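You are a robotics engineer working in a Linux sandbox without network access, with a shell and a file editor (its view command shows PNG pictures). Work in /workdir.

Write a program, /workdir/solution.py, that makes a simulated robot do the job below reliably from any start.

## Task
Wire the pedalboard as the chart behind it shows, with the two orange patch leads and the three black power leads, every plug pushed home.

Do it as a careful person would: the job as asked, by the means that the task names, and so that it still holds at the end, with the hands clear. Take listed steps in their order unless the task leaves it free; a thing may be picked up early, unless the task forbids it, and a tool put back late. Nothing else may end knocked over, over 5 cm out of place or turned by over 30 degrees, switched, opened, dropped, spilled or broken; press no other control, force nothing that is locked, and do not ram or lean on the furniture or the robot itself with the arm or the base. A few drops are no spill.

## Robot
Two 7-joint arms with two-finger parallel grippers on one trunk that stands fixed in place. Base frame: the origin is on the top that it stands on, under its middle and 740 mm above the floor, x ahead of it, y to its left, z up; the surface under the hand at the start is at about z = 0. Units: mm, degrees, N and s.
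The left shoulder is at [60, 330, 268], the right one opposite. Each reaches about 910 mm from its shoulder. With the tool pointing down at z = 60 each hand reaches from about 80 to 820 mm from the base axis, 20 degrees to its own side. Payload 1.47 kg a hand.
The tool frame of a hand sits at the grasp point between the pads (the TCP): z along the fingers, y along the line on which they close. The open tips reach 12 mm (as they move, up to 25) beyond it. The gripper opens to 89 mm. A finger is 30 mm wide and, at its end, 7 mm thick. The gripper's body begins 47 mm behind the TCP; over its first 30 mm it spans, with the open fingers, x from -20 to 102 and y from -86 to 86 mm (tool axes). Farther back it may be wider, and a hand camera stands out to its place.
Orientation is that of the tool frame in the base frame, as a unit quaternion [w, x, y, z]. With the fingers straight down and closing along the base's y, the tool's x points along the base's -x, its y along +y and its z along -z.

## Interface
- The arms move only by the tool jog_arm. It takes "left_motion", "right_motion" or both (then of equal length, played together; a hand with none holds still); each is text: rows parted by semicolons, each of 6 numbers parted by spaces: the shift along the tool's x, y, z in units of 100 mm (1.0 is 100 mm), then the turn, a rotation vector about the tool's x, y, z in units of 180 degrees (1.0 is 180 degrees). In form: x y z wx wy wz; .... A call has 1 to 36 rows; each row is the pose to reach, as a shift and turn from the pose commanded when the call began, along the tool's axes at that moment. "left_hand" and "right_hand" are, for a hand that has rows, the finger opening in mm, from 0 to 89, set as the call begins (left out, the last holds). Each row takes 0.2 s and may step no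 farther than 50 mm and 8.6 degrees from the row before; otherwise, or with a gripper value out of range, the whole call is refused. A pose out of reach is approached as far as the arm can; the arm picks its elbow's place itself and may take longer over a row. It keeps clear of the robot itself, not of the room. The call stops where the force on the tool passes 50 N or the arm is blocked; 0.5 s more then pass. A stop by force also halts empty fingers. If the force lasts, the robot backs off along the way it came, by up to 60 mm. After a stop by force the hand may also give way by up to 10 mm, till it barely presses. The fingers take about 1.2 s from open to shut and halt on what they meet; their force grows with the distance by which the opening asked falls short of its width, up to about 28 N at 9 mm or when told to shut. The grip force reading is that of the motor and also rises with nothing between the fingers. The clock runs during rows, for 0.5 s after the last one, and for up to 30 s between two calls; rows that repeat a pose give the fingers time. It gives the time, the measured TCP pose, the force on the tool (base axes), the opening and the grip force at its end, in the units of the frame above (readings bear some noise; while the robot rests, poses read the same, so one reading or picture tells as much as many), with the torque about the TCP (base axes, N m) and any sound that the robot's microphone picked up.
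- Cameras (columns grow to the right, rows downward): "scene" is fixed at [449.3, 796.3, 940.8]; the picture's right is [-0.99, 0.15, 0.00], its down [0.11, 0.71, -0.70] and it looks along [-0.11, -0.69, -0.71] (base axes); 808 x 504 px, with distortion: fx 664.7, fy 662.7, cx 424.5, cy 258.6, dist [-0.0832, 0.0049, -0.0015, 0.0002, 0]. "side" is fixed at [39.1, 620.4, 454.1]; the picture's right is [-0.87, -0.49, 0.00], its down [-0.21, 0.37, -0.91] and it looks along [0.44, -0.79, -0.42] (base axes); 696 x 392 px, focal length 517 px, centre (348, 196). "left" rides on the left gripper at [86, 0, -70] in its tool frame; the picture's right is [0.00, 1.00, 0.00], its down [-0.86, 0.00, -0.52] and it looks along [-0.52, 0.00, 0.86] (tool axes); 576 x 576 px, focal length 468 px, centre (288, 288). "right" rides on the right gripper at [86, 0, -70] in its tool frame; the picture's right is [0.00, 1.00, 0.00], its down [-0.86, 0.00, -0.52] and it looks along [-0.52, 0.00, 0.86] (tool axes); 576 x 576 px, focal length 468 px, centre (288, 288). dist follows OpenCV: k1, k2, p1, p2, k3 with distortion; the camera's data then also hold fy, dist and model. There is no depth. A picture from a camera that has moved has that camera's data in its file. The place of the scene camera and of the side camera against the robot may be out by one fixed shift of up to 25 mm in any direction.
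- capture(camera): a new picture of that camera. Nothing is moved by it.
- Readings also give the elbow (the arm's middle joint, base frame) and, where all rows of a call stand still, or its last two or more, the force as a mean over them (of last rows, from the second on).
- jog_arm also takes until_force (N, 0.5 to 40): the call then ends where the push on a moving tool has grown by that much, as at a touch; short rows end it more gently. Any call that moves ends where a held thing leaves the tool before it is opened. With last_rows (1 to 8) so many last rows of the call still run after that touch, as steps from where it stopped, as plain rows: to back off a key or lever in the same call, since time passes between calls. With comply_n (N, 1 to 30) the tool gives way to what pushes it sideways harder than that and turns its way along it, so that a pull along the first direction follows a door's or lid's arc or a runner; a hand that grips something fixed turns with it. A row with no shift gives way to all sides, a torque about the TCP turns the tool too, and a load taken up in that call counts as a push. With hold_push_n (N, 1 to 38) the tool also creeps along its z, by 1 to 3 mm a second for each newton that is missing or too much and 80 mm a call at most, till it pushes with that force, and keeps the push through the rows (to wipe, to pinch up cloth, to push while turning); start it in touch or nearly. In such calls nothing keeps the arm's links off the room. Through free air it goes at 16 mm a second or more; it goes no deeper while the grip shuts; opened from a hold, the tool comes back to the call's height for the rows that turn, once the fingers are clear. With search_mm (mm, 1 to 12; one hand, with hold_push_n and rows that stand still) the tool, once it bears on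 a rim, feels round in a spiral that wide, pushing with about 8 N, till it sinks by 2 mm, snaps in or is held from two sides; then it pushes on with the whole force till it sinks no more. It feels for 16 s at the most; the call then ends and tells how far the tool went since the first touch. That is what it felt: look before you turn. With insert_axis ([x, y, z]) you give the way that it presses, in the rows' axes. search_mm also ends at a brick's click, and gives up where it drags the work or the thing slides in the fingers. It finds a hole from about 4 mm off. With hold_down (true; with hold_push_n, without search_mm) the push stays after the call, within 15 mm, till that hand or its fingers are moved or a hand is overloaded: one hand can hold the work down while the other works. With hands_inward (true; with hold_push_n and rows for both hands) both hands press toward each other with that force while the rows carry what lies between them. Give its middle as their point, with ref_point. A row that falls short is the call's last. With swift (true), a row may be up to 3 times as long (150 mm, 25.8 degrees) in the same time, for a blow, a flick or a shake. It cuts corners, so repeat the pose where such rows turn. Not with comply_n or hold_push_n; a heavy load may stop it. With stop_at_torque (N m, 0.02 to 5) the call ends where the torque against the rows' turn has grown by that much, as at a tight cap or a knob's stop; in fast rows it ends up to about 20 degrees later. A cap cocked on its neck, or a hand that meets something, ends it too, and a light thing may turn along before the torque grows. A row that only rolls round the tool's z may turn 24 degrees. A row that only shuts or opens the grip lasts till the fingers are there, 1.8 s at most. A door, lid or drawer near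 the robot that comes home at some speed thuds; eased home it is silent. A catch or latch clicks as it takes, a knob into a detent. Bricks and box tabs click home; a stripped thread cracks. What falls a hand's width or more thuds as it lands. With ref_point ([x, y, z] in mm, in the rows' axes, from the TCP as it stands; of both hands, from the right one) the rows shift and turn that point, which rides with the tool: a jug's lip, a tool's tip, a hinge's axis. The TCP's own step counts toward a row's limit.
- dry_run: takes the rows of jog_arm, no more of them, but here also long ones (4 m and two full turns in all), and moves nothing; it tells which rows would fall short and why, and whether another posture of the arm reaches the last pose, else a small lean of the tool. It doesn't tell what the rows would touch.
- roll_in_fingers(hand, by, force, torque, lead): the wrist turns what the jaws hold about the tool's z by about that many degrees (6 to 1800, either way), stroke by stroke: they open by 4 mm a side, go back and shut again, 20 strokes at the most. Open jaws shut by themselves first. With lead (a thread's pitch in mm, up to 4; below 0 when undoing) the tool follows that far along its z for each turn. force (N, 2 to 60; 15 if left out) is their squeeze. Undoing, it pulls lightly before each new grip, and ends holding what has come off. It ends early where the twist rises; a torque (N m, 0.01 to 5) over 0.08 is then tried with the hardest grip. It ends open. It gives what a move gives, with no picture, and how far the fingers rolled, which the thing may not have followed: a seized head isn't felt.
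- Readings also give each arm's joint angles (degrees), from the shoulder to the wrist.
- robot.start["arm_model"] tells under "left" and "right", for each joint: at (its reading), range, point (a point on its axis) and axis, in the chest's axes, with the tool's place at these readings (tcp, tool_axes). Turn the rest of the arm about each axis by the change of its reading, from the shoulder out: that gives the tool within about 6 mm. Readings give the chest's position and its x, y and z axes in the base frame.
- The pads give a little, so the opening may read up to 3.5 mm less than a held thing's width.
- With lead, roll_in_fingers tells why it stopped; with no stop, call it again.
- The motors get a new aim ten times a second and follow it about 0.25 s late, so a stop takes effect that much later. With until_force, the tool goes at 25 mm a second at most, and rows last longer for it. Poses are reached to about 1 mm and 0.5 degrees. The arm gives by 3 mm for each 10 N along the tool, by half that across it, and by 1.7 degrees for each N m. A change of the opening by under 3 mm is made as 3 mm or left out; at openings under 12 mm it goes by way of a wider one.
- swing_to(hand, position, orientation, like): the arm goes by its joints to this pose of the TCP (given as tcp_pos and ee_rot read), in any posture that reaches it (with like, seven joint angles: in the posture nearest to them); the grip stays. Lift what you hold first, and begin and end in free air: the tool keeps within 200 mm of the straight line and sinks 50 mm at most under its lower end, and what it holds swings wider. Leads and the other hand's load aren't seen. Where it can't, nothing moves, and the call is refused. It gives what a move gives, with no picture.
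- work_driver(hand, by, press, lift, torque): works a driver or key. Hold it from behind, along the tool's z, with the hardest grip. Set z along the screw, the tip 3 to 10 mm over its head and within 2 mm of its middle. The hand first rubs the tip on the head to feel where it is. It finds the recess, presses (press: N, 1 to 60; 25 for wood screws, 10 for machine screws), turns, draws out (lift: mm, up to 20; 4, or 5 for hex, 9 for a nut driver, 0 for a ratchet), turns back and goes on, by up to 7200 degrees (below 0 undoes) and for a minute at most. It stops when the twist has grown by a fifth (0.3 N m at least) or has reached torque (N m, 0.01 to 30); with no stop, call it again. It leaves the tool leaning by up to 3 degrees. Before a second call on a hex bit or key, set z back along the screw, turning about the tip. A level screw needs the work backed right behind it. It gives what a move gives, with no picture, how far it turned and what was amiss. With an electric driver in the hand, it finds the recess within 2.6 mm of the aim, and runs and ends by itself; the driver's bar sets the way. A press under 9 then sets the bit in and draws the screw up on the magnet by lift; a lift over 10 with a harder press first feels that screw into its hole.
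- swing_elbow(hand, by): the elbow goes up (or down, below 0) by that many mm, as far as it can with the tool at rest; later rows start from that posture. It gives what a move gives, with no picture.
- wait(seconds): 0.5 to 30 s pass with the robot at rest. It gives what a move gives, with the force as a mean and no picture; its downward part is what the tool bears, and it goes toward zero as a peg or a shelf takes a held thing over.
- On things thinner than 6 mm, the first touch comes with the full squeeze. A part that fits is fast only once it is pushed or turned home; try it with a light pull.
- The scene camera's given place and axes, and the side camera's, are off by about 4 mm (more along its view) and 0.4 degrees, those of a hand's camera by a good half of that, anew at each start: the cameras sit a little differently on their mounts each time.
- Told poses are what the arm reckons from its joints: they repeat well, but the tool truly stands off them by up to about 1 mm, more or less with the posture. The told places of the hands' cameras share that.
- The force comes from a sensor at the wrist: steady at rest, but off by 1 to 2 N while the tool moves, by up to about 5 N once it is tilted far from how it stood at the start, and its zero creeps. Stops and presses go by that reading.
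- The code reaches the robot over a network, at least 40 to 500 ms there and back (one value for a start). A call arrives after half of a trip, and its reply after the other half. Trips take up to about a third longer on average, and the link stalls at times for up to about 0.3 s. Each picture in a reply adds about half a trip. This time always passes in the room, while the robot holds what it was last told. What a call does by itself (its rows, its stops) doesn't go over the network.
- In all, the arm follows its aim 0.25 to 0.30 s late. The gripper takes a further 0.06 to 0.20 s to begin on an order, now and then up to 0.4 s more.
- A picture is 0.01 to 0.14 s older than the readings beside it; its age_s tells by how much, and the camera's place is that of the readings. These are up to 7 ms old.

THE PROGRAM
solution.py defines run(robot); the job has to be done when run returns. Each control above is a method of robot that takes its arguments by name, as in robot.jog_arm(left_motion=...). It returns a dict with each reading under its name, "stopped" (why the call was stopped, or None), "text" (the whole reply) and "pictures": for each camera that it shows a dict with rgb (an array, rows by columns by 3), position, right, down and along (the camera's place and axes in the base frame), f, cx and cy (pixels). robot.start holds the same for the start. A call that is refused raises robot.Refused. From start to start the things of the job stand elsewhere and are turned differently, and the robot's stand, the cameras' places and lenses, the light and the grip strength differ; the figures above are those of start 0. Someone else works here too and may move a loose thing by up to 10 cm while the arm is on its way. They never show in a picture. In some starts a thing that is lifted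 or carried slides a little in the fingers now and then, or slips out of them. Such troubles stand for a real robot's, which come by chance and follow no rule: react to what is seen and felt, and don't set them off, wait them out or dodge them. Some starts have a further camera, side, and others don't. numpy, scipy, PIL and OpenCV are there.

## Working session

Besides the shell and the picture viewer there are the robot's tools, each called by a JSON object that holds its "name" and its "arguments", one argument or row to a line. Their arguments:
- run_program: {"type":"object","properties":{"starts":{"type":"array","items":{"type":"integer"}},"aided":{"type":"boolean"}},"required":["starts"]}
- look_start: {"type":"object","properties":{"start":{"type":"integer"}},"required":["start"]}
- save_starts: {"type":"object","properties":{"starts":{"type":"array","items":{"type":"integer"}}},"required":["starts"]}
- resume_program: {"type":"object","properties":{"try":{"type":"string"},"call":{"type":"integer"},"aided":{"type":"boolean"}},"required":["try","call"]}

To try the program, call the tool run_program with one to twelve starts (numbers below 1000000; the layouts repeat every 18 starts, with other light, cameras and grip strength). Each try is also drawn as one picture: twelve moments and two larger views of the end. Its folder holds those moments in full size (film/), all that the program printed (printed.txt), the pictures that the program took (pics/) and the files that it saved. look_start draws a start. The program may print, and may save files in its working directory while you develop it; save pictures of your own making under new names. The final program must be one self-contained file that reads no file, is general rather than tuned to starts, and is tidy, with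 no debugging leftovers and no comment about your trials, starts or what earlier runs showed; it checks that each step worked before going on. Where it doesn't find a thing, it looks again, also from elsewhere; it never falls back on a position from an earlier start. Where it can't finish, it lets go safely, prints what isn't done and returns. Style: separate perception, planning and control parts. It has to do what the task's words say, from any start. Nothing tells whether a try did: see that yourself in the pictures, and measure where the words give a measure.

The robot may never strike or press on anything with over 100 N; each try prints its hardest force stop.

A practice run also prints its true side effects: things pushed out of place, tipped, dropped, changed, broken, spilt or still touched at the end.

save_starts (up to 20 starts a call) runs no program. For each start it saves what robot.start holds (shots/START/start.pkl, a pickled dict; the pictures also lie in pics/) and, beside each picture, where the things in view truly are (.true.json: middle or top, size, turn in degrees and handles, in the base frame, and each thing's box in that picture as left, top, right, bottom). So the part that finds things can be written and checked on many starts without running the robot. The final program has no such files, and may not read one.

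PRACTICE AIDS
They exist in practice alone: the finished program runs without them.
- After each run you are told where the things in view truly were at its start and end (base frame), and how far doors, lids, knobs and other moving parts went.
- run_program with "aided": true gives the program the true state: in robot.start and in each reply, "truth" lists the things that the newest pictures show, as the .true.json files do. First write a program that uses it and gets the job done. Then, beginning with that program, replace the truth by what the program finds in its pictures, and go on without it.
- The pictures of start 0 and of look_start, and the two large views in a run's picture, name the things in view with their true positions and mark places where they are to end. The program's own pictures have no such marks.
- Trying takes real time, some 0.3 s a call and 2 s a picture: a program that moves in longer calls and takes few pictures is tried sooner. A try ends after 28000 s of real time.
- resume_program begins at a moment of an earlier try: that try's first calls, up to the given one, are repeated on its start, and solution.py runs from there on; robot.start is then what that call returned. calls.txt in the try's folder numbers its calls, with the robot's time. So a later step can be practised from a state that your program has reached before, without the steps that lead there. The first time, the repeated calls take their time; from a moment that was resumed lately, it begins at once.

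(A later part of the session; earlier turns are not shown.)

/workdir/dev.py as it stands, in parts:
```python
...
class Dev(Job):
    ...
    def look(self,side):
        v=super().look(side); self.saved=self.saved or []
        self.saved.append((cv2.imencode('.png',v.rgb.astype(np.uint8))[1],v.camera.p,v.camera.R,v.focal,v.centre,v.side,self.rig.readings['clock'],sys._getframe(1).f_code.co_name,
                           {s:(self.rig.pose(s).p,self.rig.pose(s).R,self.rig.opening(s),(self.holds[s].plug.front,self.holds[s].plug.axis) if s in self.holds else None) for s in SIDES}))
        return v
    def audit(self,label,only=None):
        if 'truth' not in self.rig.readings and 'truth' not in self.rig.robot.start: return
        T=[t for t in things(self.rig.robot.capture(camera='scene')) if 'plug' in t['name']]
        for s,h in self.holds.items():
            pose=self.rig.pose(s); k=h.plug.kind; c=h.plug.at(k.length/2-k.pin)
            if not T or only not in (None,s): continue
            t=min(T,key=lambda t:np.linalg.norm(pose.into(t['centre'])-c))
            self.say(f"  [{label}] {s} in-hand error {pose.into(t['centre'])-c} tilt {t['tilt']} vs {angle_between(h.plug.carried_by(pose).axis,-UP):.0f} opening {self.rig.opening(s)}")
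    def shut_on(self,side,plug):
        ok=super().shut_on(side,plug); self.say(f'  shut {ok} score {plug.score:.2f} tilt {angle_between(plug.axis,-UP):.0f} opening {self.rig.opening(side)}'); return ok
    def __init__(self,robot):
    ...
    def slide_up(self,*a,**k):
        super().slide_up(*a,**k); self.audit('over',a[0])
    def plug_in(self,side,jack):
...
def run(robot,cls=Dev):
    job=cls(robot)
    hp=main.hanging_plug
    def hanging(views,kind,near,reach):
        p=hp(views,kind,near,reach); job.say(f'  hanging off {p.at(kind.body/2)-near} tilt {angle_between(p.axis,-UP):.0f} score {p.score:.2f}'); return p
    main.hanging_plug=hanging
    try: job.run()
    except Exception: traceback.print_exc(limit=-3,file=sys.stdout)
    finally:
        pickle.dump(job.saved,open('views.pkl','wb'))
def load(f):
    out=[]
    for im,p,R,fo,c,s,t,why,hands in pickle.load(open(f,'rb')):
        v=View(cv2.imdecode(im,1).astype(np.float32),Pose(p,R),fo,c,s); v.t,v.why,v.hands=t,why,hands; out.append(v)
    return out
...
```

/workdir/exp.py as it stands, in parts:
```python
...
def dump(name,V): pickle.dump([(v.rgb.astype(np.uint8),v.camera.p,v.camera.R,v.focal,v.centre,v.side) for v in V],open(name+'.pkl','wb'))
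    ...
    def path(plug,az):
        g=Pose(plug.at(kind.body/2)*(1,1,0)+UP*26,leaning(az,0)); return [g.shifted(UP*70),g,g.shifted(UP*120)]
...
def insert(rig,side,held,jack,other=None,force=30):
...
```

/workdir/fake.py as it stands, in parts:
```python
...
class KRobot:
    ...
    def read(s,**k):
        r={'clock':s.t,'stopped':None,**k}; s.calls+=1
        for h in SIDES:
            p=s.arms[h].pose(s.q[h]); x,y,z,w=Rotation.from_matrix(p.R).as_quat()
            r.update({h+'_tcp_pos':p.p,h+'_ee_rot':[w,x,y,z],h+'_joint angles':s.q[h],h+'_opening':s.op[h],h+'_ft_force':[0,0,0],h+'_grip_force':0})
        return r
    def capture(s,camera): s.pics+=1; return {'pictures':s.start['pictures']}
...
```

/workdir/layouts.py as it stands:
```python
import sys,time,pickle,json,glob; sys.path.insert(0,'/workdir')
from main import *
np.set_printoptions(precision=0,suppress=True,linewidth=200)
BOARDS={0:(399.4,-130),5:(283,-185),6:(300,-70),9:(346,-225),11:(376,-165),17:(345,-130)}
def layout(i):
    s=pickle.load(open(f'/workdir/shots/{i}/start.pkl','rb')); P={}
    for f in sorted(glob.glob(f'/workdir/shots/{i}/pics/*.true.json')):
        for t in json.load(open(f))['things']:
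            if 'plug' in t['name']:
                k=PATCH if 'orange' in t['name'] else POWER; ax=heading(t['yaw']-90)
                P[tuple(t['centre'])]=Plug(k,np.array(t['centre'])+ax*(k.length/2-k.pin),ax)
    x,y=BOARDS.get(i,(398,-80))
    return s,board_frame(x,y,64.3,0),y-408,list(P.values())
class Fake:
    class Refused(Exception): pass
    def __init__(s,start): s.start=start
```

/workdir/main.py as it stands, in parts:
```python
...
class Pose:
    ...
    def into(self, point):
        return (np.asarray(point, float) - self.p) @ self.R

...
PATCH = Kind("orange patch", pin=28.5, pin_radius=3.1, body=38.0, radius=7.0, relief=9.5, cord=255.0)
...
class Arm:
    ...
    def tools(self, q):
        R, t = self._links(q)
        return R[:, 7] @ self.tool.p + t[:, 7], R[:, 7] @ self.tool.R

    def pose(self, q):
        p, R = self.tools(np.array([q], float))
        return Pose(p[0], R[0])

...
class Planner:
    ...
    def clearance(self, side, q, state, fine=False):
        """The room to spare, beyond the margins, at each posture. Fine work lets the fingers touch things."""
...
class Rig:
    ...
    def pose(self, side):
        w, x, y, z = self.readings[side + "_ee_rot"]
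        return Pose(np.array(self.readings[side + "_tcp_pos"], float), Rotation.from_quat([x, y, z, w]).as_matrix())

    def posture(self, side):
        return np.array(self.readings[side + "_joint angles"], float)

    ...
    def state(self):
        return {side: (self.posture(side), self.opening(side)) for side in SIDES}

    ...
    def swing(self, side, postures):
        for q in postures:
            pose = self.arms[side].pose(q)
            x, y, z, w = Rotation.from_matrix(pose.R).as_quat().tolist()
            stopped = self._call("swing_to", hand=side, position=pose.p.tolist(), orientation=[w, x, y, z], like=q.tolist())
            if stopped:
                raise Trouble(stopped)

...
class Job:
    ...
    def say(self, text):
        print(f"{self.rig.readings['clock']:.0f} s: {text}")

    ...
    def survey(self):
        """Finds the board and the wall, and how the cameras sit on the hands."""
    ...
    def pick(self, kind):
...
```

{"name": "run_program", "arguments": {
  "starts": [0,1,5,7],
  "aided": true
}}

```text
start 0: the program ran to its end; ended at 982 s after 430 calls; force stops 0; side effects: none; picture: runs/017_start0/film.png
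truly, at the start (base frame, mm): orange patch lead middle [279.0, -302.0, 12.0]; orange patch plug middle [184.0, -269.0, 7.0], turned -93.0 degrees; orange patch plug middle [182.0, -305.0, 7.0], turned -93.0 degrees; orange patch lead middle [379.0, -369.0, 3.0]; orange patch plug middle [279.0, -358.0, 7.0], turned -86.0 degrees; orange patch plug middle [281.0, -394.0, 7.0], turned -86.0 degrees; black power lead middle [287.0, 89.0, 3.0]; black power plug middle [186.0, 58.0, 6.0], turned -62.0 degrees; black power plug middle [201.0, 25.0, 6.0], turned -67.0 degrees; black power lead middle [362.0, 99.0, 4.0]; black power plug middle [287.0, 175.0, 6.0], turned -122.0 degrees; black power plug middle [252.0, 121.0, 6.0], turned -106.0 degrees; black power lead middle [472.0, 202.0, 3.0]; black power plug middle [369.0, 231.0, 6.0], turned -96.0 degrees; black power plug middle [366.0, 195.0, 6.0], turned -96.0 degrees; wiring chart middle [638.0, -206.0, 133.0], turned -90.0 degrees
truly, at the end (base frame, mm): orange patch lead middle [361.0, -85.0, 147.0]; orange patch plug middle [398.0, -100.0, 72.0], turned 15.0 degrees; orange patch plug middle [398.0, -52.0, 72.0], turned 157.0 degrees; orange patch lead middle [355.0, -191.0, 127.0]; orange patch plug middle [398.0, -208.0, 72.0], turned 24.0 degrees; orange patch plug middle [398.0, -160.0, 72.0], turned -172.0 degrees; black power lead middle [390.0, -154.0, 103.0]; black power plug middle [467.0, -130.0, 88.0], turned 34.0 degrees; black power plug middle [398.0, -129.0, 79.0], turned -113.0 degrees; black power lead middle [472.0, -84.0, 102.0]; black power plug middle [398.0, -22.0, 78.0], turned 170.0 degrees; black power plug middle [467.0, -175.0, 88.0], turned 10.0 degrees; black power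 lead middle [389.0, -147.0, 129.0]; black power plug middle [398.0, -238.0, 78.0], turned 30.0 degrees; black power plug middle [467.0, -85.0, 88.0], turned -112.0 degrees; white shipping box lid flap middle [370.0, 317.0, 2.0], turned to 0.0 degrees (shut 90.0, open 0.0)
truly, parts that move: white shipping box lid flap turns from 90 (shut) to 0 (open) degrees: 0 at the start, 0 to 0 on the way, 0 at the end; white shipping box right lid wing turns from 90 (shut) to 0 (open) degrees: 0 at the start, 0 to 0 on the way, 0 at the end; white shipping box lid turns from 90 (shut) to 0 (open) degrees: 0 at the start, 0 to 0 on the way, 0 at the end
555 s:   hanging off [-3.4 22.2 -1.7] tilt 14 score 0.64
565 s:   shut True score 0.66 tilt 14 opening 13.9
565 s: the right hand has a plug upright
580 s:   [over] right in-hand error [0.7 0.7 0.5] tilt 0 vs 0 opening 13.9
588 s:   push True miss [-0.5  1.9 -1.8]  it sank and bears again, or is held fro
590 s: FUZZ OUT is plugged
608 s:   [over] left in-hand error [ 2.5 -0.7 -0.2] tilt 3 vs 0 opening 13.7
615 s:   push True miss [ 0.1 -2.4 -2.6] it sank and bears again, or is held from
617 s: ECHO IN is plugged
626 s:   [done] [('o', [-38.0, 45.0, 82.0]), ('o', [-41.0, -60.0, 79.0]), ('b', [-9.0, -24.0, 38.0])]
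651 s: the left hand has a black power lead
662 s:   [hung] left in-hand error [-0.8  0.7  0.3] tilt 75 vs 75 opening 11.5
683 s:   hanging off [10.3 -4.6  2. ] tilt 4 score 0.74
694 s:   shut True score 0.78 tilt 4 opening 11.3
694 s: the right hand has a plug upright
727 s:   hanging off [-20.6 -14.9   0.2] tilt 17 score 0.72
737 s:   shut True score 0.76 tilt 17 opening 11.5
737 s: the left hand has a plug upright
753 s:   [over] left in-hand error [ 0.3 -1.6 -1.2] tilt 1 vs 0 opening 11.5
758 s:   push True miss [-0.2 -1.2 -3.6] it sank and bears again, or is held from
760 s: supply 9V is plugged
779 s:   [over] right in-hand error [ 0.8  1.2 -0.7] tilt 3 vs 0 opening 11.3
785 s:   push True miss [-0.4  1.5 -1.5]  it sank and bears again, or is held fro
786 s: TUNER 9V is plugged
799 s:   [done] [('o', [-38.0, 45.0, 82.0]), ('o', [-45.0, -61.0, 62.0]), ('b', [-9.0, -24.0, 38.0]), ('b', [-10.0, -17.0, 64.0])]
826 s: the left hand has a black power lead
837 s:   [hung] left in-hand error [-1.3  0.5 -0.2] tilt 75 vs 75 opening 11.3
859 s:   hanging off [-8.6 -5.3  1.4] tilt 3 score 0.76
871 s:   shut True score 0.79 tilt 2 opening 11.3
871 s: the right hand has a plug upright
903 s:   hanging off [ 20.4 -15.6   0.9] tilt 18 score 0.69
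914 s:   shut True score 0.74 tilt 18 opening 11.5
914 s: the left hand has a plug upright
931 s:   [over] right in-hand error [ 0.8  0.8 -0.1] tilt 0 vs 0 opening 11.3
937 s:   push True miss [-0.7  1.1 -1.3]  it sank and bears again, or is held fro
939 s: supply 18V is plugged
958 s:   [over] left in-hand error [-0.1 -1.3 -2.5] tilt 4 vs 0 opening 11.3
964 s:   push True miss [-0.  -0.9 -2.6] it sank and bears again, or is held from
966 s: ECHO 18V is plugged
975 s:   [done] [('o', [-38.0, 45.0, 82.0]), ('o', [-45.0, -61.0, 62.0]), ('b', [-9.0, -24.0, 38.0]), ('b', [73.0, 46.0, 37.0]), ('b', [-10.0, -17.0, 64.0])]

start 1: the program ran to its end; ended at 799 s after 370 calls; force stops 0; side effects: pb power2 b is still touched; picture: runs/017_start1/film.png
truly, at the start (base frame, mm): orange patch lead middle [378.0, -301.0, 4.0]; orange patch plug middle [282.0, -270.0, 7.0], turned -100.0 degrees; orange patch plug middle [278.0, -306.0, 7.0], turned -98.0 degrees; orange patch lead middle [417.0, -338.0, 4.0]; orange patch plug middle [322.0, -362.0, 7.0], turned -61.0 degrees; orange patch plug middle [333.0, -398.0, 7.0], turned -65.0 degrees; black power lead middle [329.0, 155.0, 3.0]; black power plug middle [226.0, 121.0, 6.0], turned -53.0 degrees; black power plug middle [248.0, 93.0, 6.0], turned -53.0 degrees; black power lead middle [413.0, 228.0, 3.0]; black power plug middle [307.0, 219.0, 6.0], turned -76.0 degrees; black power plug middle [316.0, 184.0, 6.0], turned -76.0 degrees; black power lead middle [297.0, 301.0, 2.0]; black power plug middle [192.0, 284.0, 6.0], turned -68.0 degrees; black power plug middle [205.0, 251.0, 6.0], turned -68.0 degrees; wiring chart middle [631.0, -78.0, 133.0], turned -88.0 degrees
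truly, at the end (base frame, mm): orange patch lead middle [356.0, -31.0, 122.0]; orange patch plug middle [398.0, -50.0, 72.0], turned 36.0 degrees; orange patch plug middle [398.0, -2.0, 72.0], turned -176.0 degrees; orange patch lead middle [355.0, -142.0, 127.0]; orange patch plug middle [398.0, -158.0, 72.0], turned 24.0 degrees; orange patch plug middle [398.0, -110.0, 72.0], turned -173.0 degrees; black power lead middle [389.0, -105.0, 95.0]; black power plug middle [466.0, -80.0, 89.0], turned 36.0 degrees; black power plug middle [398.0, -80.0, 78.0], turned -116.0 degrees; black power lead middle [388.0, -96.0, 130.0]; black power plug middle [398.0, -188.0, 78.0], turned 33.0 degrees; black power plug middle [467.0, -35.0, 88.0], turned -121.0 degrees; black power lead middle [514.0, 71.0, 342.0]; black power plug middle [524.0, 110.0, 159.0], turned 169.0 degrees; black power plug middle [435.0, 39.0, 457.0], turned -74.0 degrees
truly, parts that move: white shipping box lid flap turns from 90 (shut) to 0 (open) degrees: 0 at the start, 0 to 0 on the way, 0 at the end
or [-1.1 -0.2 -1.7] tilt 0 vs 0 opening 13.9
549 s:   push True miss [ 1.1  0.7 -4. ]  it sank and bears again, or is held fro
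550 s: FUZZ OUT is plugged
569 s:   [over] left in-hand error [ 0.1 -0.  -1.2] tilt 3 vs 0 opening 13.9
574 s:   push True miss [ 0.7 -1.  -3.6] it sank and bears again, or is held from
576 s: ECHO IN is plugged
585 s:   [done] [('o', [-41.0, 49.0, 58.0]), ('o', [-38.0, -60.0, 80.0]), ('b', [-8.0, -25.0, 31.0])]
612 s: the left hand has a black power lead
628 s:   [hung] left in-hand error [1.9 0.5 0.5] tilt 75 vs 75 opening 11.5
646 s:   hanging off [6.6 1.8 0. ] tilt 4 score 0.78
656 s:   shut True score 0.81 tilt 4 opening 11.5
656 s: the right hand has a plug upright
682 s:   hanging off [-16.   -5.7   0.5] tilt 17 score 0.70
694 s:   shut True score 0.74 tilt 17 opening 11.5
694 s: the left hand has a plug upright
708 s:   [over] left in-hand error [-1.  -0.2  0.2] tilt 1 vs 0 opening 11.5
717 s:   push True miss [ 0.5 -0.4 -1.3] it sank and bears again, or is held from
719 s: supply 9V is plugged
736 s:   [over] right in-hand error [-0.4  0.7 -0.4] tilt 1 vs 0 opening 11.5
749 s:   push True miss [ 1.   1.8 -5.5]  it sank and bears again, or is held fro
751 s: TUNER 9V is plugged
762 s:   [done] [('o', [-41.0, 49.0, 58.0]), ('o', [-42.0, -62.0, 63.0]), ('b', [-8.0, -25.0, 31.0]), ('b', [-9.0, -16.0, 66.0])]
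788 s: the left hand has a black power lead
796 s: swing_to was refused: it found no way there; nothing moved
799 s: the left hand has no free way to [250.  73. 595.]
799 s: the left hand has no free way to [250.  73. 595.]
799 s: the left hand has no free way to [250.  73. 595.]
799 s: the left hand has no free way to [250.  73. 595.]
799 s: the left hand has no free way to [250.  73. 595.]
Traceback (most recent call last):
  File "/workdir/dev.py", line 33, in hang
    super().hang(side)
    ~~~~~~~~~~~~^^^^^^
  File "/workdir/main.py", line 1321, in hang
    rig.travel(side, [[hold.dangling(side, self.place, lean)] for lean in ((10, 18) if hold.upright else (15, 30))],
    ~~~~~~~~~~^^^^^^^^^^^^^^^^^^^^^^^^^^^^^^^^^^^^^^^^^^^^^^^^^^^^^^^^^^^^^^^^^^^^^^^^^^^^^^^^^^^^^^^^^^^^^^^^^^^^^^
  File "/workdir/main.py", line 1125, in travel
    raise NoWay(f"the {side} hand has no free way to {np.round(choices[0][0].p)}")
main.NoWay: the left hand has no free way to [250.  73. 595.]

start 5: the program ran to its end; ended at 1079 s after 496 calls; force stops 0; side effects: none; picture: runs/017_start5/film.png
truly, at the start (base frame, mm): orange patch lead middle [271.0, -425.0, 3.0]; orange patch plug middle [185.0, -373.0, 7.0], turned -111.0 degrees; orange patch plug middle [172.0, -406.0, 7.0], turned -111.0 degrees; orange patch lead middle [414.0, -520.0, 3.0]; orange patch plug middle [325.0, -473.0, 7.0], turned -108.0 degrees; orange patch plug middle [314.0, -507.0, 7.0], turned -108.0 degrees; black power lead middle [234.0, 36.0, 3.0]; black power plug middle [129.0, 56.0, 6.0], turned -91.0 degrees; black power plug middle [128.0, 20.0, 6.0], turned -91.0 degrees; black power lead middle [305.0, 106.0, 3.0]; black power plug middle [198.0, 107.0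, 6.0], turned -81.0 degrees; black power plug middle [204.0, 71.0, 6.0], turned -81.0 degrees; black power lead middle [408.0, 206.0, 3.0]; black power plug middle [302.0, 198.0, 6.0], turned -76.0 degrees; black power plug middle [311.0, 163.0, 6.0], turned -76.0 degrees; wiring chart middle [523.0, -147.0, 133.0], turned -90.0 degrees
truly, at the end (base frame, mm): orange patch lead middle [337.0, -143.0, 122.0]; orange patch plug middle [298.0, -102.0, 72.0], turned -148.0 degrees; orange patch plug middle [298.0, -150.0, 72.0], turned 19.0 degrees; orange patch lead middle [255.0, -243.0, 124.0]; orange patch plug middle [298.0, -258.0, 72.0], turned 30.0 degrees; orange patch plug middle [298.0, -210.0, 72.0], turned -175.0 degrees; black power lead middle [287.0, -208.0, 100.0]; black power plug middle [367.0, -180.0, 88.0], turned 30.0 degrees; black power plug middle [298.0, -180.0, 78.0], turned -141.0 degrees; black power lead middle [299.0, -219.0, 119.0]; black power plug middle [298.0, -288.0, 78.0], turned -41.0 degrees; black power plug middle [367.0, -135.0, 88.0], turned -116.0 degrees; black power lead middle [294.0, -159.0, 111.0]; black power plug middle [367.0, -225.0, 88.0], turned 28.0 degrees; black power plug middle [298.0, -72.0, 78.0], turned -112.0 degrees; white shipping box lid flap middle [270.0, 267.0, 2.0], turned to 0.0 degrees (shut 90.0, open 0.0)
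truly, parts that move: white shipping box lid flap turns from 90 (shut) to 0 (open) degrees: 0 at the start, 0 to 0 on the way, 0 at the end
again, or is held from
632 s: supply 9V is plugged
649 s:   [over] right in-hand error [1.7 0.2 0.6] tilt 9 vs 0 opening 11.3
666 s:   push False miss [5.9 1.5 5.4] 
680 s:   push False miss [2.5 4.9 0. ]  it sank and bears again, or is held fro
692 s:   [over] right in-hand error [ 1.7 -0.3 -3.6] tilt 49 vs 0 opening 11.7
710 s:   push False miss [-2.  -5.2 -0.3] 
727 s:   push False miss [ -1.  -11.5  -2.5] 
737 s:   [over] right in-hand error [ 1.7 -0.2 -3.8] tilt 51 vs 0 opening 11.7
755 s:   push False miss [-7.7 -4.9 -0.8] 
772 s:   push False miss [ -1.6 -10.8  -3.1] 
774 s: the plug did not snap into TUNER 9V
782 s:   shut True score 0.00 tilt 0 opening 11.7
786 s:     pull_out/next_step: None heard pop
811 s:   hanging off [-10.7   4.8   3.4] tilt 5 score 0.69
820 s:   shut True score 0.73 tilt 5 opening 11.3
820 s: the right hand has a plug upright
834 s:   [over] left in-hand error [ 0.5 -0.4 -0.3] tilt 2 vs 0 opening 11.7
838 s:   push True miss [-0.2 -1.7 -1.5] it sank and bears again, or is held from
840 s: supply 9V is plugged
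857 s:   [over] right in-hand error [ 0.5 -0.3  0.7] tilt 2 vs 0 opening 11.3
874 s:   push False miss [-1.3 -2.8  3.6] 
891 s:   push False miss [-0.9  0.8  2.5] 
903 s:   [over] right in-hand error [-1.   0.  -2.2] tilt 4 vs 0 opening 11.7
908 s:   push True miss [-0.4  0.6 -2.7]  it sank and bears again, or is held fro
909 s: TUNER 9V is plugged
919 s:   [done] [('o', [39.0, 37.0, 58.0]), ('o', [-43.0, -63.0, 60.0]), ('b', [-11.0, -28.0, 36.0]), ('b', [1.0, -39.0, 55.0])]
945 s: the left hand has a black power lead
960 s:   [hung] left in-hand error [ 0.6 -0.6  0.6] tilt 75 vs 75 opening 11.3
979 s:   hanging off [ 4.3 -0.1 -0.1] tilt 3 score 0.73
988 s:   shut True score 0.78 tilt 4 opening 11.3
988 s: the right hand has a plug upright
1014 s:   hanging off [-23.5 -15.7   0.5] tilt 17 score 0.69
1024 s:   shut True score 0.72 tilt 17 opening 11.7
1024 s: the left hand has a plug upright
1037 s:   [over] right in-hand error [ 0.7  0.  -1.1] tilt 1 vs 0 opening 11.3
1042 s:   push True miss [-0.4  1.6 -1.9]  it sank and bears again, or is held fro
1043 s: supply 18V is plugged
1060 s:   [over] left in-hand error [-0.7 -0.6 -1.5] tilt 2 vs 0 opening 11.7
1065 s:   push True miss [ 0.2 -1.4 -6.2] it sank and bears again, or is held from
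1066 s: ECHO 18V is plugged
1075 s:   [done] [('o', [39.0, 37.0, 58.0]), ('o', [-43.0, -63.0, 60.0]), ('b', [-11.0, -28.0, 36.0]), ('b', [1.0, -39.0, 55.0]), ('b', [-4.0, 21.0, 47.0])]

start 7: the program ran to its end; ended at 109 s after 66 calls; force stops 0; side effects: none; picture: runs/017_start7/film.png
truly, at the start (base frame, mm): orange patch lead middle [300.0, -280.0, 3.0]; orange patch plug middle [209.0, -235.0, 7.0], turned -106.0 degrees; orange patch plug middle [199.0, -270.0, 7.0], turned -106.0 degrees; orange patch lead middle [269.0, -422.0, 3.0]; orange patch plug middle [202.0, -347.0, 7.0], turned -128.0 degrees; orange patch plug middle [179.0, -375.0, 7.0], turned -128.0 degrees; black power lead middle [245.0, 81.0, 3.0]; black power plug middle [151.0, 31.0, 6.0], turned -54.0 degrees; black power plug middle [172.0, 2.0, 6.0], turned -54.0 degrees; black power lead middle [304.0, 198.0, 3.0]; black power plug middle [205.0, 159.0, 6.0], turned -59.0 degrees; black power plug middle [223.0, 128.0, 6.0], turned -59.0 degrees; black power lead middle [333.0, 291.0, 3.0]; black power plug middle [232.0, 253.0, 6.0], turned -59.0 degrees; black power plug middle [252.0, 223.0, 6.0], turned -59.0 degrees; white shipping box lid flap middle [371.0, 368.0, 2.0], turned to 0.0 degrees (shut 90.0, open 0.0)
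truly, at the end (base frame, mm): orange patch lead middle [300.0, -280.0, 3.0]; orange patch plug middle [209.0, -235.0, 7.0], turned -106.0 degrees; orange patch plug middle [199.0, -270.0, 7.0], turned -106.0 degrees; orange patch lead middle [269.0, -422.0, 3.0]; orange patch plug middle [202.0, -347.0, 7.0], turned -128.0 degrees; orange patch plug middle [179.0, -375.0, 7.0], turned -128.0 degrees; black power lead middle [245.0, 81.0, 3.0]; black power plug middle [151.0, 31.0, 6.0], turned -54.0 degrees; black power plug middle [172.0, 2.0, 6.0], turned -54.0 degrees; black power lead middle [304.0, 198.0, 3.0]; black power plug middle [205.0, 159.0, 6.0], turned -59.0 degrees; black power plug middle [223.0, 128.0, 6.0], turned -59.0 degrees; black power lead middle [333.0, 291.0, 3.0]; black power plug middle [232.0, 253.0, 6.0], turned -59.0 degrees; black power plug middle [252.0, 223.0, 6.0], turned -59.0 degrees; white shipping box lid flap middle [371.0, 368.0, 2.0], turned to 0.0 degrees (shut 90.0, open 0.0)
truly, parts that move: white shipping box lid flap turns from 90 (shut) to 0 (open) degrees: 0 at the start, 0 to 0 on the way, 0 at the end
43 s: the board is at [399.6 -79.8  64.8], the wall at y = -488
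54 s: swing_to was refused: it found no way there; nothing moved
65 s: swing_to was refused: it found no way there; nothing moved
76 s: swing_to was refused: it found no way there; nothing moved
87 s: swing_to was refused: it found no way there; nothing moved
98 s: swing_to was refused: it found no way there; nothing moved
108 s: swing_to was refused: it found no way there; nothing moved
Traceback (most recent call last):
  File "/workdir/main.py", line 1081, in _call
    self.readings = getattr(self.robot, name)(**arguments)
                    ~~~~~~~~~~~~~~~~~~~~~~~~~^^^^^^^^^^^^^
Refused: it found no way there; nothing moved

The above exception was the direct cause of the following exception:

Traceback (most recent call last):
  File "/workdir/main.py", line 1114, in swing
    stopped = self._call("swing_to", hand=side, position=pose.p.tolist(), orientation=[w, x, y, z], like=q.tolist())
  File "/workdir/dev.py", line 28, in logged
    r=call(name,**k); rig.n+=1; heard=rig.readings.get('heard')
  File "/workdir/main.py", line 1083, in _call
    raise Trouble(f"{name} was refused: {refusal}") from refusal
main.Trouble: swing_to was refused: it found no way there; nothing moved
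```

```bash
cd /workdir && ls runs | tail -4
```

```text
017_start0
017_start1
017_start5
017_start7
```

```bash
cd /workdir && for s in 0 1 5; do echo == $s; grep -v -E "has a plug upright|shut True|is plugged|\[done\]" runs/017_start$s/printed.txt | cut -c1-130 | awk '!/in-hand/ || /tilt ([4-9]|[1-9][0-9]) vs 0/ || /hung/' | head -48; done; cat runs/017_start7/calls.txt | sed -n 20,42p | tr '\n' ';'; stat -c '%y %n' runs/017_start*/film.png
```

```text
== 0
46 s: the board is at [ 399.3 -130.    64.7], the wall at y = -538
68 s: the right hand has a orange patch lead
77 s:   [hung] right in-hand error [2.7 0.4 0.3] tilt 77 vs 75 opening 13.7
130 s:   hanging off [ 3.8 -9.4 -7.1] tilt 4 score 0.71
170 s:   hanging off [-2.2 22.6 -4.4] tilt 14 score 0.65
205 s:   push True miss [-0.4  3.  -4.7]  it sank and bears again, or is held fro
227 s:   push True miss [ 0.1 -2.2 -3.5] it sank and bears again, or is held from
263 s: the left hand has a black power lead
275 s:   [hung] left in-hand error [1.3 1.1 0.3] tilt 76 vs 75 opening 11.3
298 s:   hanging off [10.6 -1.4  1.3] tilt 4 score 0.77
341 s:   hanging off [-23.5 -17.2   0.4] tilt 16 score 0.73
369 s:   push True miss [-0.5  2.4 -2.4]  it sank and bears again, or is held fro
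395 s:   push True miss [ 0.1 -0.5 -2.6] it sank and bears again, or is held from
444 s: the right hand has a orange patch lead
458 s: swing_to was refused: it found no way there; nothing moved
467 s:   [hung] right in-hand error [-1.6  0.   0.6] tilt 79 vs 75 opening 13.7
508 s:   hanging off [  4.5 -23.3  -9.1] tilt 3 score 0.69
555 s:   hanging off [-3.4 22.2 -1.7] tilt 14 score 0.64
588 s:   push True miss [-0.5  1.9 -1.8]  it sank and bears again, or is held fro
615 s:   push True miss [ 0.1 -2.4 -2.6] it sank and bears again, or is held from
651 s: the left hand has a black power lead
662 s:   [hung] left in-hand error [-0.8  0.7  0.3] tilt 75 vs 75 opening 11.5
683 s:   hanging off [10.3 -4.6  2. ] tilt 4 score 0.74
727 s:   hanging off [-20.6 -14.9   0.2] tilt 17 score 0.72
758 s:   push True miss [-0.2 -1.2 -3.6] it sank and bears again, or is held from
785 s:   push True miss [-0.4  1.5 -1.5]  it sank and bears again, or is held fro
826 s: the left hand has a black power lead
837 s:   [hung] left in-hand error [-1.3  0.5 -0.2] tilt 75 vs 75 opening 11.3
859 s:   hanging off [-8.6 -5.3  1.4] tilt 3 score 0.76
903 s:   hanging off [ 20.4 -15.6   0.9] tilt 18 score 0.69
937 s:   push True miss [-0.7  1.1 -1.3]  it sank and bears again, or is held fro
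958 s:   [over] left in-hand error [-0.1 -1.3 -2.5] tilt 4 vs 0 opening 11.3
964 s:   push True miss [-0.  -0.9 -2.6] it sank and bears again, or is held from
== 1
43 s: the board is at [397.4 -80.1  64.1], the wall at y = -484
61 s: the right hand has a orange patch lead
70 s:   [hung] right in-hand error [-0.   0.7  0. ] tilt 74 vs 75 opening 13.7
120 s:   hanging off [ 0.5 -8.  -2.9] tilt 5 score 0.69
166 s:   hanging off [-2.2 17.7 -3.9] tilt 14 score 0.70
198 s:   push True miss [ 1.   0.5 -1.9]  it sank and bears again, or is held fro
220 s:   push True miss [ 0.9 -1.4 -3. ] it sank and bears again, or is held from
256 s: the left hand has a black power lead
271 s:   [hung] left in-hand error [ 2.3 -0.2 -0.1] tilt 93 vs 93 opening 11.5
298 s:   hanging off [-3.9 -3.2  0.9] tilt 8 score 0.77
334 s:   hanging off [-19.4 -12.    1. ] tilt 12 score 0.70
374 s:   push False miss [ 1.8 -1.7  1.9] 
382 s:   push True miss [ 1.4 -1.2 -5.8]  it sank and bears again, or is held fro
404 s:   push True miss [ 0.8 -0.2 -1.1] it sank and bears again, or is held from
438 s: the right hand has a orange patch lead
448 s:   [hung] right in-hand error [ 2.5  0.2 -2.3] tilt 34 vs 33 opening 13.7
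468 s:   hanging off [  3.3 -11.3  -4.1] tilt 5 score 0.68
517 s:   hanging off [-0.8 17.3 -0.2] tilt 30 score 0.69
549 s:   push True miss [ 1.1  0.7 -4. ]  it sank and bears again, or is held fro
574 s:   push True miss [ 0.7 -1.  -3.6] it sank and bears again, or is held from
612 s: the left hand has a black power lead
628 s:   [hung] left in-hand error [1.9 0.5 0.5] tilt 75 vs 75 opening 11.5
646 s:   hanging off [6.6 1.8 0. ] tilt 4 score 0.78
682 s:   hanging off [-16.   -5.7   0.5] tilt 17 score 0.70
717 s:   push True miss [ 0.5 -0.4 -1.3] it sank and bears again, or is held from
749 s:   push True miss [ 1.   1.8 -5.5]  it sank and bears again, or is held fro
788 s: the left hand has a black power lead
796 s: swing_to was refused: it found no way there; nothing moved
799 s: the left hand has no free way to [250.  73. 595.]
799 s: the left hand has no free way to [250.  73. 595.]
799 s: the left hand has no free way to [250.  73. 595.]
799 s: the left hand has no free way to [250.  73. 595.]
799 s: the left hand has no free way to [250.  73. 595.]
Traceback (most recent call last):
  File "/workdir/dev.py", line 33, in hang
    super().hang(side)
    ~~~~~~~~~~~~^^^^^^
  File "/workdir/main.py", line 1321, in hang
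    rig.travel(side, [[hold.dangling(side, self.place, lean)] for lean in ((10, 18) if hold.upright else (15, 30))],
    ~~~~~~~~~~^^^^^^^^^^^^^^^^^^^^^^^^^^^^^^^^^^^^^^^^^^^^^^^^^^^^^^^^^^^^^^^^^^^^^^^^^^^^^^^^^^^^^^^^^^^^^^^^^^^^^^
  File "/workdir/main.py", line 1125, in travel
    raise NoWay(f"the {side} hand has no free way to {np.round(choices[0][0].p)}")
main.NoWay: the left hand has no free way to [250.  73. 595.]
== 5
47 s: the board is at [ 298.3 -179.9   64. ], the wall at y = -586
66 s: the right hand has a orange patch lead
76 s:   [hung] right in-hand error [ 2.1 -0.4  0.8] tilt 77 vs 75 opening 13.7
122 s:   hanging off [  4.2 -11.9  -7.6] tilt 4 score 0.70
160 s:   hanging off [-1.7 21.1 -3.9] tilt 14 score 0.67
188 s:   push True miss [-0.4  1.9 -3.2]  it sank and bears again, or is held fro
210 s:   push True miss [ 0.1 -1.9 -4.3] it sank and bears again, or is held from
244 s: the left hand has a black power lead
255 s:   [hung] left in-hand error [0.2 0.4 0.6] tilt 48 vs 45 opening 11.7
272 s:   hanging off [ 4.2 -2.7 -2.5] tilt 2 score 0.72
310 s:   hanging off [-5.9 -6.9  2. ] tilt 26 score 0.65
338 s:   push True miss [-0.4  1.3  0.7]  it sank and bears again, or is held fro
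358 s:   push True miss [-0.2 -1.6 -3.4] it sank and bears again, or is held from
390 s: the right hand has a orange patch lead
400 s:   [hung] right in-hand error [1.4 1.1 0.7] tilt 45 vs 45 opening 14.0
425 s:   hanging off [ -2.1 -12.9  -7.8] tilt 4 score 0.70
457 s:   hanging off [-0.6 18.8  1.3] tilt 25 score 0.65
486 s:   push True miss [-0.2  1.4 -2.1]  it sank and bears again, or is held fro
509 s:   push True miss [ 0.2 -2.2 -5. ] it sank and bears again, or is held from
540 s: the left hand has a black power lead
550 s:   [hung] left in-hand error [0.2 1.3 0.1] tilt 75 vs 75 opening 11.7
570 s:   hanging off [ 4.4 -2.7  0.8] tilt 3 score 0.74
606 s:   hanging off [-24.5 -14.7  -0.5] tilt 16 score 0.67
631 s:   push True miss [-0.1 -2.5 -3.8] it sank and bears again, or is held from
649 s:   [over] right in-hand error [1.7 0.2 0.6] tilt 9 vs 0 opening 11.3
666 s:   push False miss [5.9 1.5 5.4] 
680 s:   push False miss [2.5 4.9 0. ]  it sank and bears again, or is held fro
692 s:   [over] right in-hand error [ 1.7 -0.3 -3.6] tilt 49 vs 0 opening 11.7
710 s:   push False miss [-2.  -5.2 -0.3] 
727 s:   push False miss [ -1.  -11.5  -2.5] 
737 s:   [over] right in-hand error [ 1.7 -0.2 -3.8] tilt 51 vs 0 opening 11.7
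755 s:   push False miss [-7.7 -4.9 -0.8] 
772 s:   push False miss [ -1.6 -10.8  -3.1] 
774 s: the plug did not snap into TUNER 9V
786 s:     pull_out/next_step: None heard pop
811 s:   hanging off [-10.7   4.8   3.4] tilt 5 score 0.69
838 s:   push True miss [-0.2 -1.7 -1.5] it sank and bears again, or is held from
874 s:   push False miss [-1.3 -2.8  3.6] 
891 s:   push False miss [-0.9  0.8  2.5] 
903 s:   [over] right in-hand error [-1.   0.  -2.2] tilt 4 vs 0 opening 11.7
908 s:   push True miss [-0.4  0.6 -2.7]  it sank and bears again, or is held fro
945 s: the left hand has a black power lead
960 s:   [hung] left in-hand error [ 0.6 -0.6  0.6] tilt 75 vs 75 opening 11.3
979 s:   hanging off [ 4.3 -0.1 -0.1] tilt 3 score 0.73
1014 s:   hanging off [-23.5 -15.7   0.5] tilt 17 score 0.69
1042 s:   push True miss [-0.4  1.6 -1.9]  it sank and bears again, or is held fro
1065 s:   push True miss [ 0.2 -1.4 -6.2] it sank and bears again, or is held from
20 35.8 s swing_to;21 36.1 s capture;22 38.7 s swing_to;23 39.0 s capture;24 41.5 s swing_to;25 43.1 s swing_to;26 46.9 s jog_arm;27 48.3 s swing_to;28 48.5 s capture;29 52.4 s jog_arm;30 54.2 s swing_to;31 56.4 s swing_to;32 58.5 s jog_arm;33 59.8 s swing_to;34 60.1 s capture;35 63.3 s jog_arm;36 65.3 s swing_to;37 67.5 s swing_to;38 69.2 s jog_arm;39 70.6 s swing_to;40 70.8 s capture;41 74.3 s jog_arm;42 76.1 s swing_to;1970-01-01 00:00:00.000000000 +0000 runs/017_start0/film.png
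1970-01-01 00:00:00.000000000 +0000 runs/017_start1/film.png
1970-01-01 00:00:00.000000000 +0000 runs/017_start5/film.png
1970-01-01 00:00:00.000000000 +0000 runs/017_start7/film.png
```

```bash
cd /workdir && python3 - <<'E'
s=open('dev.py').read()
s=s.replace('''            r=call(name,**k); rig.n+=1; heard=rig.readings.get('heard')
''','''            self.calls.append((name,k,rig.readings['clock'],rig.state()))
            try: r=call(name,**k)
            except Trouble:
                self.say(f"    REFUSED {k.get('hand')} {rig.posture(k['hand']) if 'hand' in k else ''} -> {np.array(k.get('like',0))} at {np.array(k.get('position',0))}"); raise
            rig.n+=1; heard=rig.readings.get('heard')
''').replace("rig.n=0","rig.n=0; self.calls=[]").replace("        pickle.dump(job.saved,open('views.pkl','wb'))","        pickle.dump(job.saved,open('views.pkl','wb')); pickle.dump(job.calls,open('calls.pkl','wb'))")
s=s.replace("super().slide_up(*a,**k); self.audit('over',a[0])","super().slide_up(*a,**k); self.audit('over',a[0]); self.look(a[0])")
s=s.replace("        ok=super().shut_on(side,plug);","        ok=super().shut_on(side,plug); self.look(side);")
open('dev.py','w').write(s)
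E
cat > solution.py <<'E'
import sys; sys.path.insert(0,'/workdir')
from dev import *
def run(robot):
    job=Dev(robot); rig=job.rig; job.survey()
    try: job.pick(PATCH)
    except Trouble as e:
        name,k,_,st=job.calls[-1]; side=k['hand']; goal=np.array(k['like']); arm=rig.arms[side]; q0=rig.posture(side)
        for c in job.calls[-4:]: print(c[0],np.array(c[1].get('like',0)),c[3][side][0])
        Q=q0+np.linspace(0,1,9)[:,None]*(goal-q0); print(rig.planner.clearance(side,Q,rig.state())); print(arm.tools(Q)[0])
        now=rig.pose(side); g=arm.pose(goal); whole=np.concatenate([now.into(g.p)/100,Rotation.from_matrix(now.R.T@g.R).as_rotvec()/math.pi])
        print(robot.dry_run(**{side+'_motion':'; '.join(' '.join(f'{v:.4f}' for v in whole*(n+1)/8) for n in range(8))})['text'][:900])
        for n,q in enumerate(Q[1:]):
            try: rig.swing(side,[q]); print(n,'ok',rig.posture(side)-q)
            except Trouble: pass
        robot.capture(camera='scene')
E
```

```text
(no output)
```

{"name": "run_program", "arguments": {
  "starts": [7],
  "aided": true
}}

```text
start 7: the program ran to its end; ended at 62 s after 41 calls; force stops 0; side effects: none; picture: runs/018_start7/film.png
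truly, at the start (base frame, mm): orange patch lead middle [300.0, -280.0, 3.0]; orange patch plug middle [209.0, -235.0, 7.0], turned -106.0 degrees; orange patch plug middle [199.0, -270.0, 7.0], turned -106.0 degrees; orange patch lead middle [269.0, -422.0, 3.0]; orange patch plug middle [202.0, -347.0, 7.0], turned -128.0 degrees; orange patch plug middle [179.0, -375.0, 7.0], turned -128.0 degrees; black power lead middle [245.0, 81.0, 3.0]; black power plug middle [151.0, 31.0, 6.0], turned -54.0 degrees; black power plug middle [172.0, 2.0, 6.0], turned -54.0 degrees; black power lead middle [304.0, 198.0, 3.0]; black power plug middle [205.0, 159.0, 6.0], turned -59.0 degrees; black power plug middle [223.0, 128.0, 6.0], turned -59.0 degrees; black power lead middle [333.0, 291.0, 3.0]; black power plug middle [232.0, 253.0, 6.0], turned -59.0 degrees; black power plug middle [252.0, 223.0, 6.0], turned -59.0 degrees; white shipping box lid flap middle [371.0, 368.0, 2.0], turned to 0.0 degrees (shut 90.0, open 0.0)
truly, at the end (base frame, mm): orange patch lead middle [300.0, -280.0, 3.0]; orange patch plug middle [209.0, -235.0, 7.0], turned -106.0 degrees; orange patch plug middle [199.0, -270.0, 7.0], turned -106.0 degrees; orange patch lead middle [269.0, -422.0, 3.0]; orange patch plug middle [202.0, -347.0, 7.0], turned -128.0 degrees; orange patch plug middle [179.0, -375.0, 7.0], turned -128.0 degrees; black power lead middle [245.0, 81.0, 3.0]; black power plug middle [151.0, 31.0, 6.0], turned -54.0 degrees; black power plug middle [172.0, 2.0, 6.0], turned -54.0 degrees; black power lead middle [304.0, 198.0, 3.0]; black power plug middle [205.0, 159.0, 6.0], turned -59.0 degrees; black power plug middle [223.0, 128.0, 6.0], turned -59.0 degrees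; black power lead middle [333.0, 291.0, 3.0]; black power plug middle [232.0, 253.0, 6.0], turned -59.0 degrees; black power plug middle [252.0, 223.0, 6.0], turned -59.0 degrees; white shipping box lid flap middle [371.0, 368.0, 2.0], turned to 0.0 degrees (shut 90.0, open 0.0)
truly, parts that move: white shipping box lid flap turns from 90 (shut) to 0 (open) degrees: 0 at the start, 0 to 0 on the way, 0 at the end
43 s: the board is at [399.7 -79.9  64.8], the wall at y = -488
54 s:     REFUSED right [-36.8 -48.   31.9 159.1  15.6  81.3 131.3] -> [-68.6 -39.3  49.9 163.1  31.4  81.  169.3] at [ 210.7 -353.4  100.2]
swing_to [ -4.6 -56.9  13.6 154.9  -0.6  81.8  93. ] [ -7.5 -51.2   5.6 138.2   9.3  93.2  86.7]
jog_arm 0 [ -5.5 -56.8  14.3 154.8   0.   81.7  92.3]
swing_to [-37.1 -48.2  32.  159.   15.7  81.4 130.8] [ -5.5 -57.1  14.2 155.    0.   81.8  92.2]
swing_to [-68.6 -39.3  49.9 163.1  31.4  81.  169.3] [-36.8 -48.   31.9 159.1  15.6  81.3 131.3]
[65.6 57.8 46.1 33.7 22.5 13.1  6.   1.7  0.7]
[[ 244.1 -349.7  169.5]
 [ 239.9 -351.8  159.8]
 [ 235.6 -353.4  150.4]
 [ 231.2 -354.6  141.2]
 [ 226.9 -355.3  132.3]
 [ 222.6 -355.6  123.7]
 [ 218.4 -355.3  115.5]
 [ 214.4 -354.6  107.6]
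 [ 210.7 -353.4  100.2]]
every row is in reach
0 ok [ 1.3  0.5 -1.1  0.1 -0.8 -0.5  0.7]
1 ok [ 0.8  0.  -0.8  0.1 -0.3 -0.1  0.5]
2 ok [ 0.3  0.4 -0.3 -0.2 -0.3  0.   0.4]
3 ok [ 1.7  0.9 -1.7  0.1 -0.9 -0.5  0.9]
4 ok [ 0.7  0.5 -0.8  0.  -0.4 -0.3  0.3]
5 ok [ 0.7  0.7 -0.7 -0.1 -0.6 -0.4  0.4]
61 s:     REFUSED right [-60.  -40.8  44.7 162.   26.8  80.7 160.2] -> [-64.7 -40.4  47.6 162.6  29.4  81.  164.6] at [ 214.4 -354.6  107.6]
61 s:     REFUSED right [-60.  -40.8  44.7 162.   26.8  80.7 160.2] -> [-68.6 -39.3  49.9 163.1  31.4  81.  169.3] at [ 210.7 -353.4  100.2]
```

```bash
cd /workdir && cat runs/018_start7/printed.txt | cut -c1-400
```

```text
43 s: the board is at [399.7 -79.9  64.8], the wall at y = -488
54 s:     REFUSED right [-36.8 -48.   31.9 159.1  15.6  81.3 131.3] -> [-68.6 -39.3  49.9 163.1  31.4  81.  169.3] at [ 210.7 -353.4  100.2]
swing_to [ -4.6 -56.9  13.6 154.9  -0.6  81.8  93. ] [ -7.5 -51.2   5.6 138.2   9.3  93.2  86.7]
jog_arm 0 [ -5.5 -56.8  14.3 154.8   0.   81.7  92.3]
swing_to [-37.1 -48.2  32.  159.   15.7  81.4 130.8] [ -5.5 -57.1  14.2 155.    0.   81.8  92.2]
swing_to [-68.6 -39.3  49.9 163.1  31.4  81.  169.3] [-36.8 -48.   31.9 159.1  15.6  81.3 131.3]
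[65.6 57.8 46.1 33.7 22.5 13.1  6.   1.7  0.7]
[[ 244.1 -349.7  169.5]
 [ 239.9 -351.8  159.8]
 [ 235.6 -353.4  150.4]
 [ 231.2 -354.6  141.2]
 [ 226.9 -355.3  132.3]
 [ 222.6 -355.6  123.7]
 [ 218.4 -355.3  115.5]
 [ 214.4 -354.6  107.6]
 [ 210.7 -353.4  100.2]]
every row is in reach
0 ok [ 1.3  0.5 -1.1  0.1 -0.8 -0.5  0.7]
1 ok [ 0.8  0.  -0.8  0.1 -0.3 -0.1  0.5]
2 ok [ 0.3  0.4 -0.3 -0.2 -0.3  0.   0.4]
3 ok [ 1.7  0.9 -1.7  0.1 -0.9 -0.5  0.9]
4 ok [ 0.7  0.5 -0.8  0.  -0.4 -0.3  0.3]
5 ok [ 0.7  0.7 -0.7 -0.1 -0.6 -0.4  0.4]
61 s:     REFUSED right [-60.  -40.8  44.7 162.   26.8  80.7 160.2] -> [-64.7 -40.4  47.6 162.6  29.4  81.  164.6] at [ 214.4 -354.6  107.6]
61 s:     REFUSED right [-60.  -40.8  44.7 162.   26.8  80.7 160.2] -> [-68.6 -39.3  49.9 163.1  31.4  81.  169.3] at [ 210.7 -353.4  100.2]
```

```bash
cd /workdir && tail -22 runs/017_start1/calls.txt | tr '\n' ';'; grep -n -B8 -A3 " 458\.\| 457\.\| 456\." runs/017_start0/calls.txt | tr '\n' ';'; python3 - <<'E'
import sys; sys.path.insert(0,'/workdir')
from dev import *
from layouts import layout
for st,t0 in ((1,775),(0,430)):
    V=load(f'/workdir/runs/017_start{st}/views.pkl')
    for v in V:
        if v.why=='pick_plug': p,R,*_=v.hands[v.side]; print(st,round(v.t),v.side,p,'x',R[:,0],'z',R[:,2])
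ims=[cv2.imread(f) for f in sorted(__import__('glob').glob('runs/017_start1/film/*.png'))[-1:]]
cv2.imwrite('tmp/a.png',ims[0])
E
```

```text
348 756.3 s swing_to;349 762.4 s jog_arm;350 762.6 s capture;351 764.5 s swing_to;352 766.1 s swing_to;353 767.9 s swing_to;354 769.9 s jog_arm;355 771.8 s swing_to;356 772.1 s capture;357 775.7 s jog_arm;358 778.2 s swing_to;359 780.9 s swing_to;360 782.0 s jog_arm;361 782.2 s capture;362 783.5 s jog_arm;363 784.8 s jog_arm;364 786.2 s jog_arm;365 787.9 s jog_arm;366 789.3 s jog_arm;367 793.8 s jog_arm;368 796.4 s swing_to;369 799.1 s jog_arm;194-194 438.1 s capture;195-195 439.6 s jog_arm;196-196 441.1 s jog_arm;197-197 442.6 s jog_arm;198-198 444.4 s jog_arm;199-199 446.2 s jog_arm;200-200 447.8 s swing_to;201-201 453.0 s jog_arm;202:202 456.2 s swing_to;203:203 458.1 s swing_to;204-204 460.5 s swing_to;205-205 463.0 s swing_to;206-206 465.4 s swing_to;1 55 right [ 331. -358.   96.] x [-1. -0. -0.] z [ 0.  0. -1.]
1 250 left [249.  96.  99.] x [-1. -1. -0.] z [ 0.  0. -1.]
1 432 right [ 299. -285.   99.] x [ 1. -0. -1.] z [-1.  0. -1.]
1 606 left [316. 185.  96.] x [-1. -0. -0.] z [ 0. -0. -1.]
1 782 left [207. 250.  95.] x [-1. -0.  0.] z [-0. -0. -1.]
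0 61 right [ 290. -357.   96.] x [-1. -0. -0.] z [ 0.  0. -1.]
0 256 left [202.  24.  96.] x [1. 0. 0.] z [ 0. -0. -1.]
0 438 right [ 195. -270.   95.] x [ 1. -0.  0.] z [ 0. -0. -1.]
0 644 left [368. 194.  95.] x [ 1. -0.  0.] z [ 0. -0. -1.]
0 820 left [289. 174.  96.] x [ 1. -1.  0.] z [ 0. -0. -1.]
```

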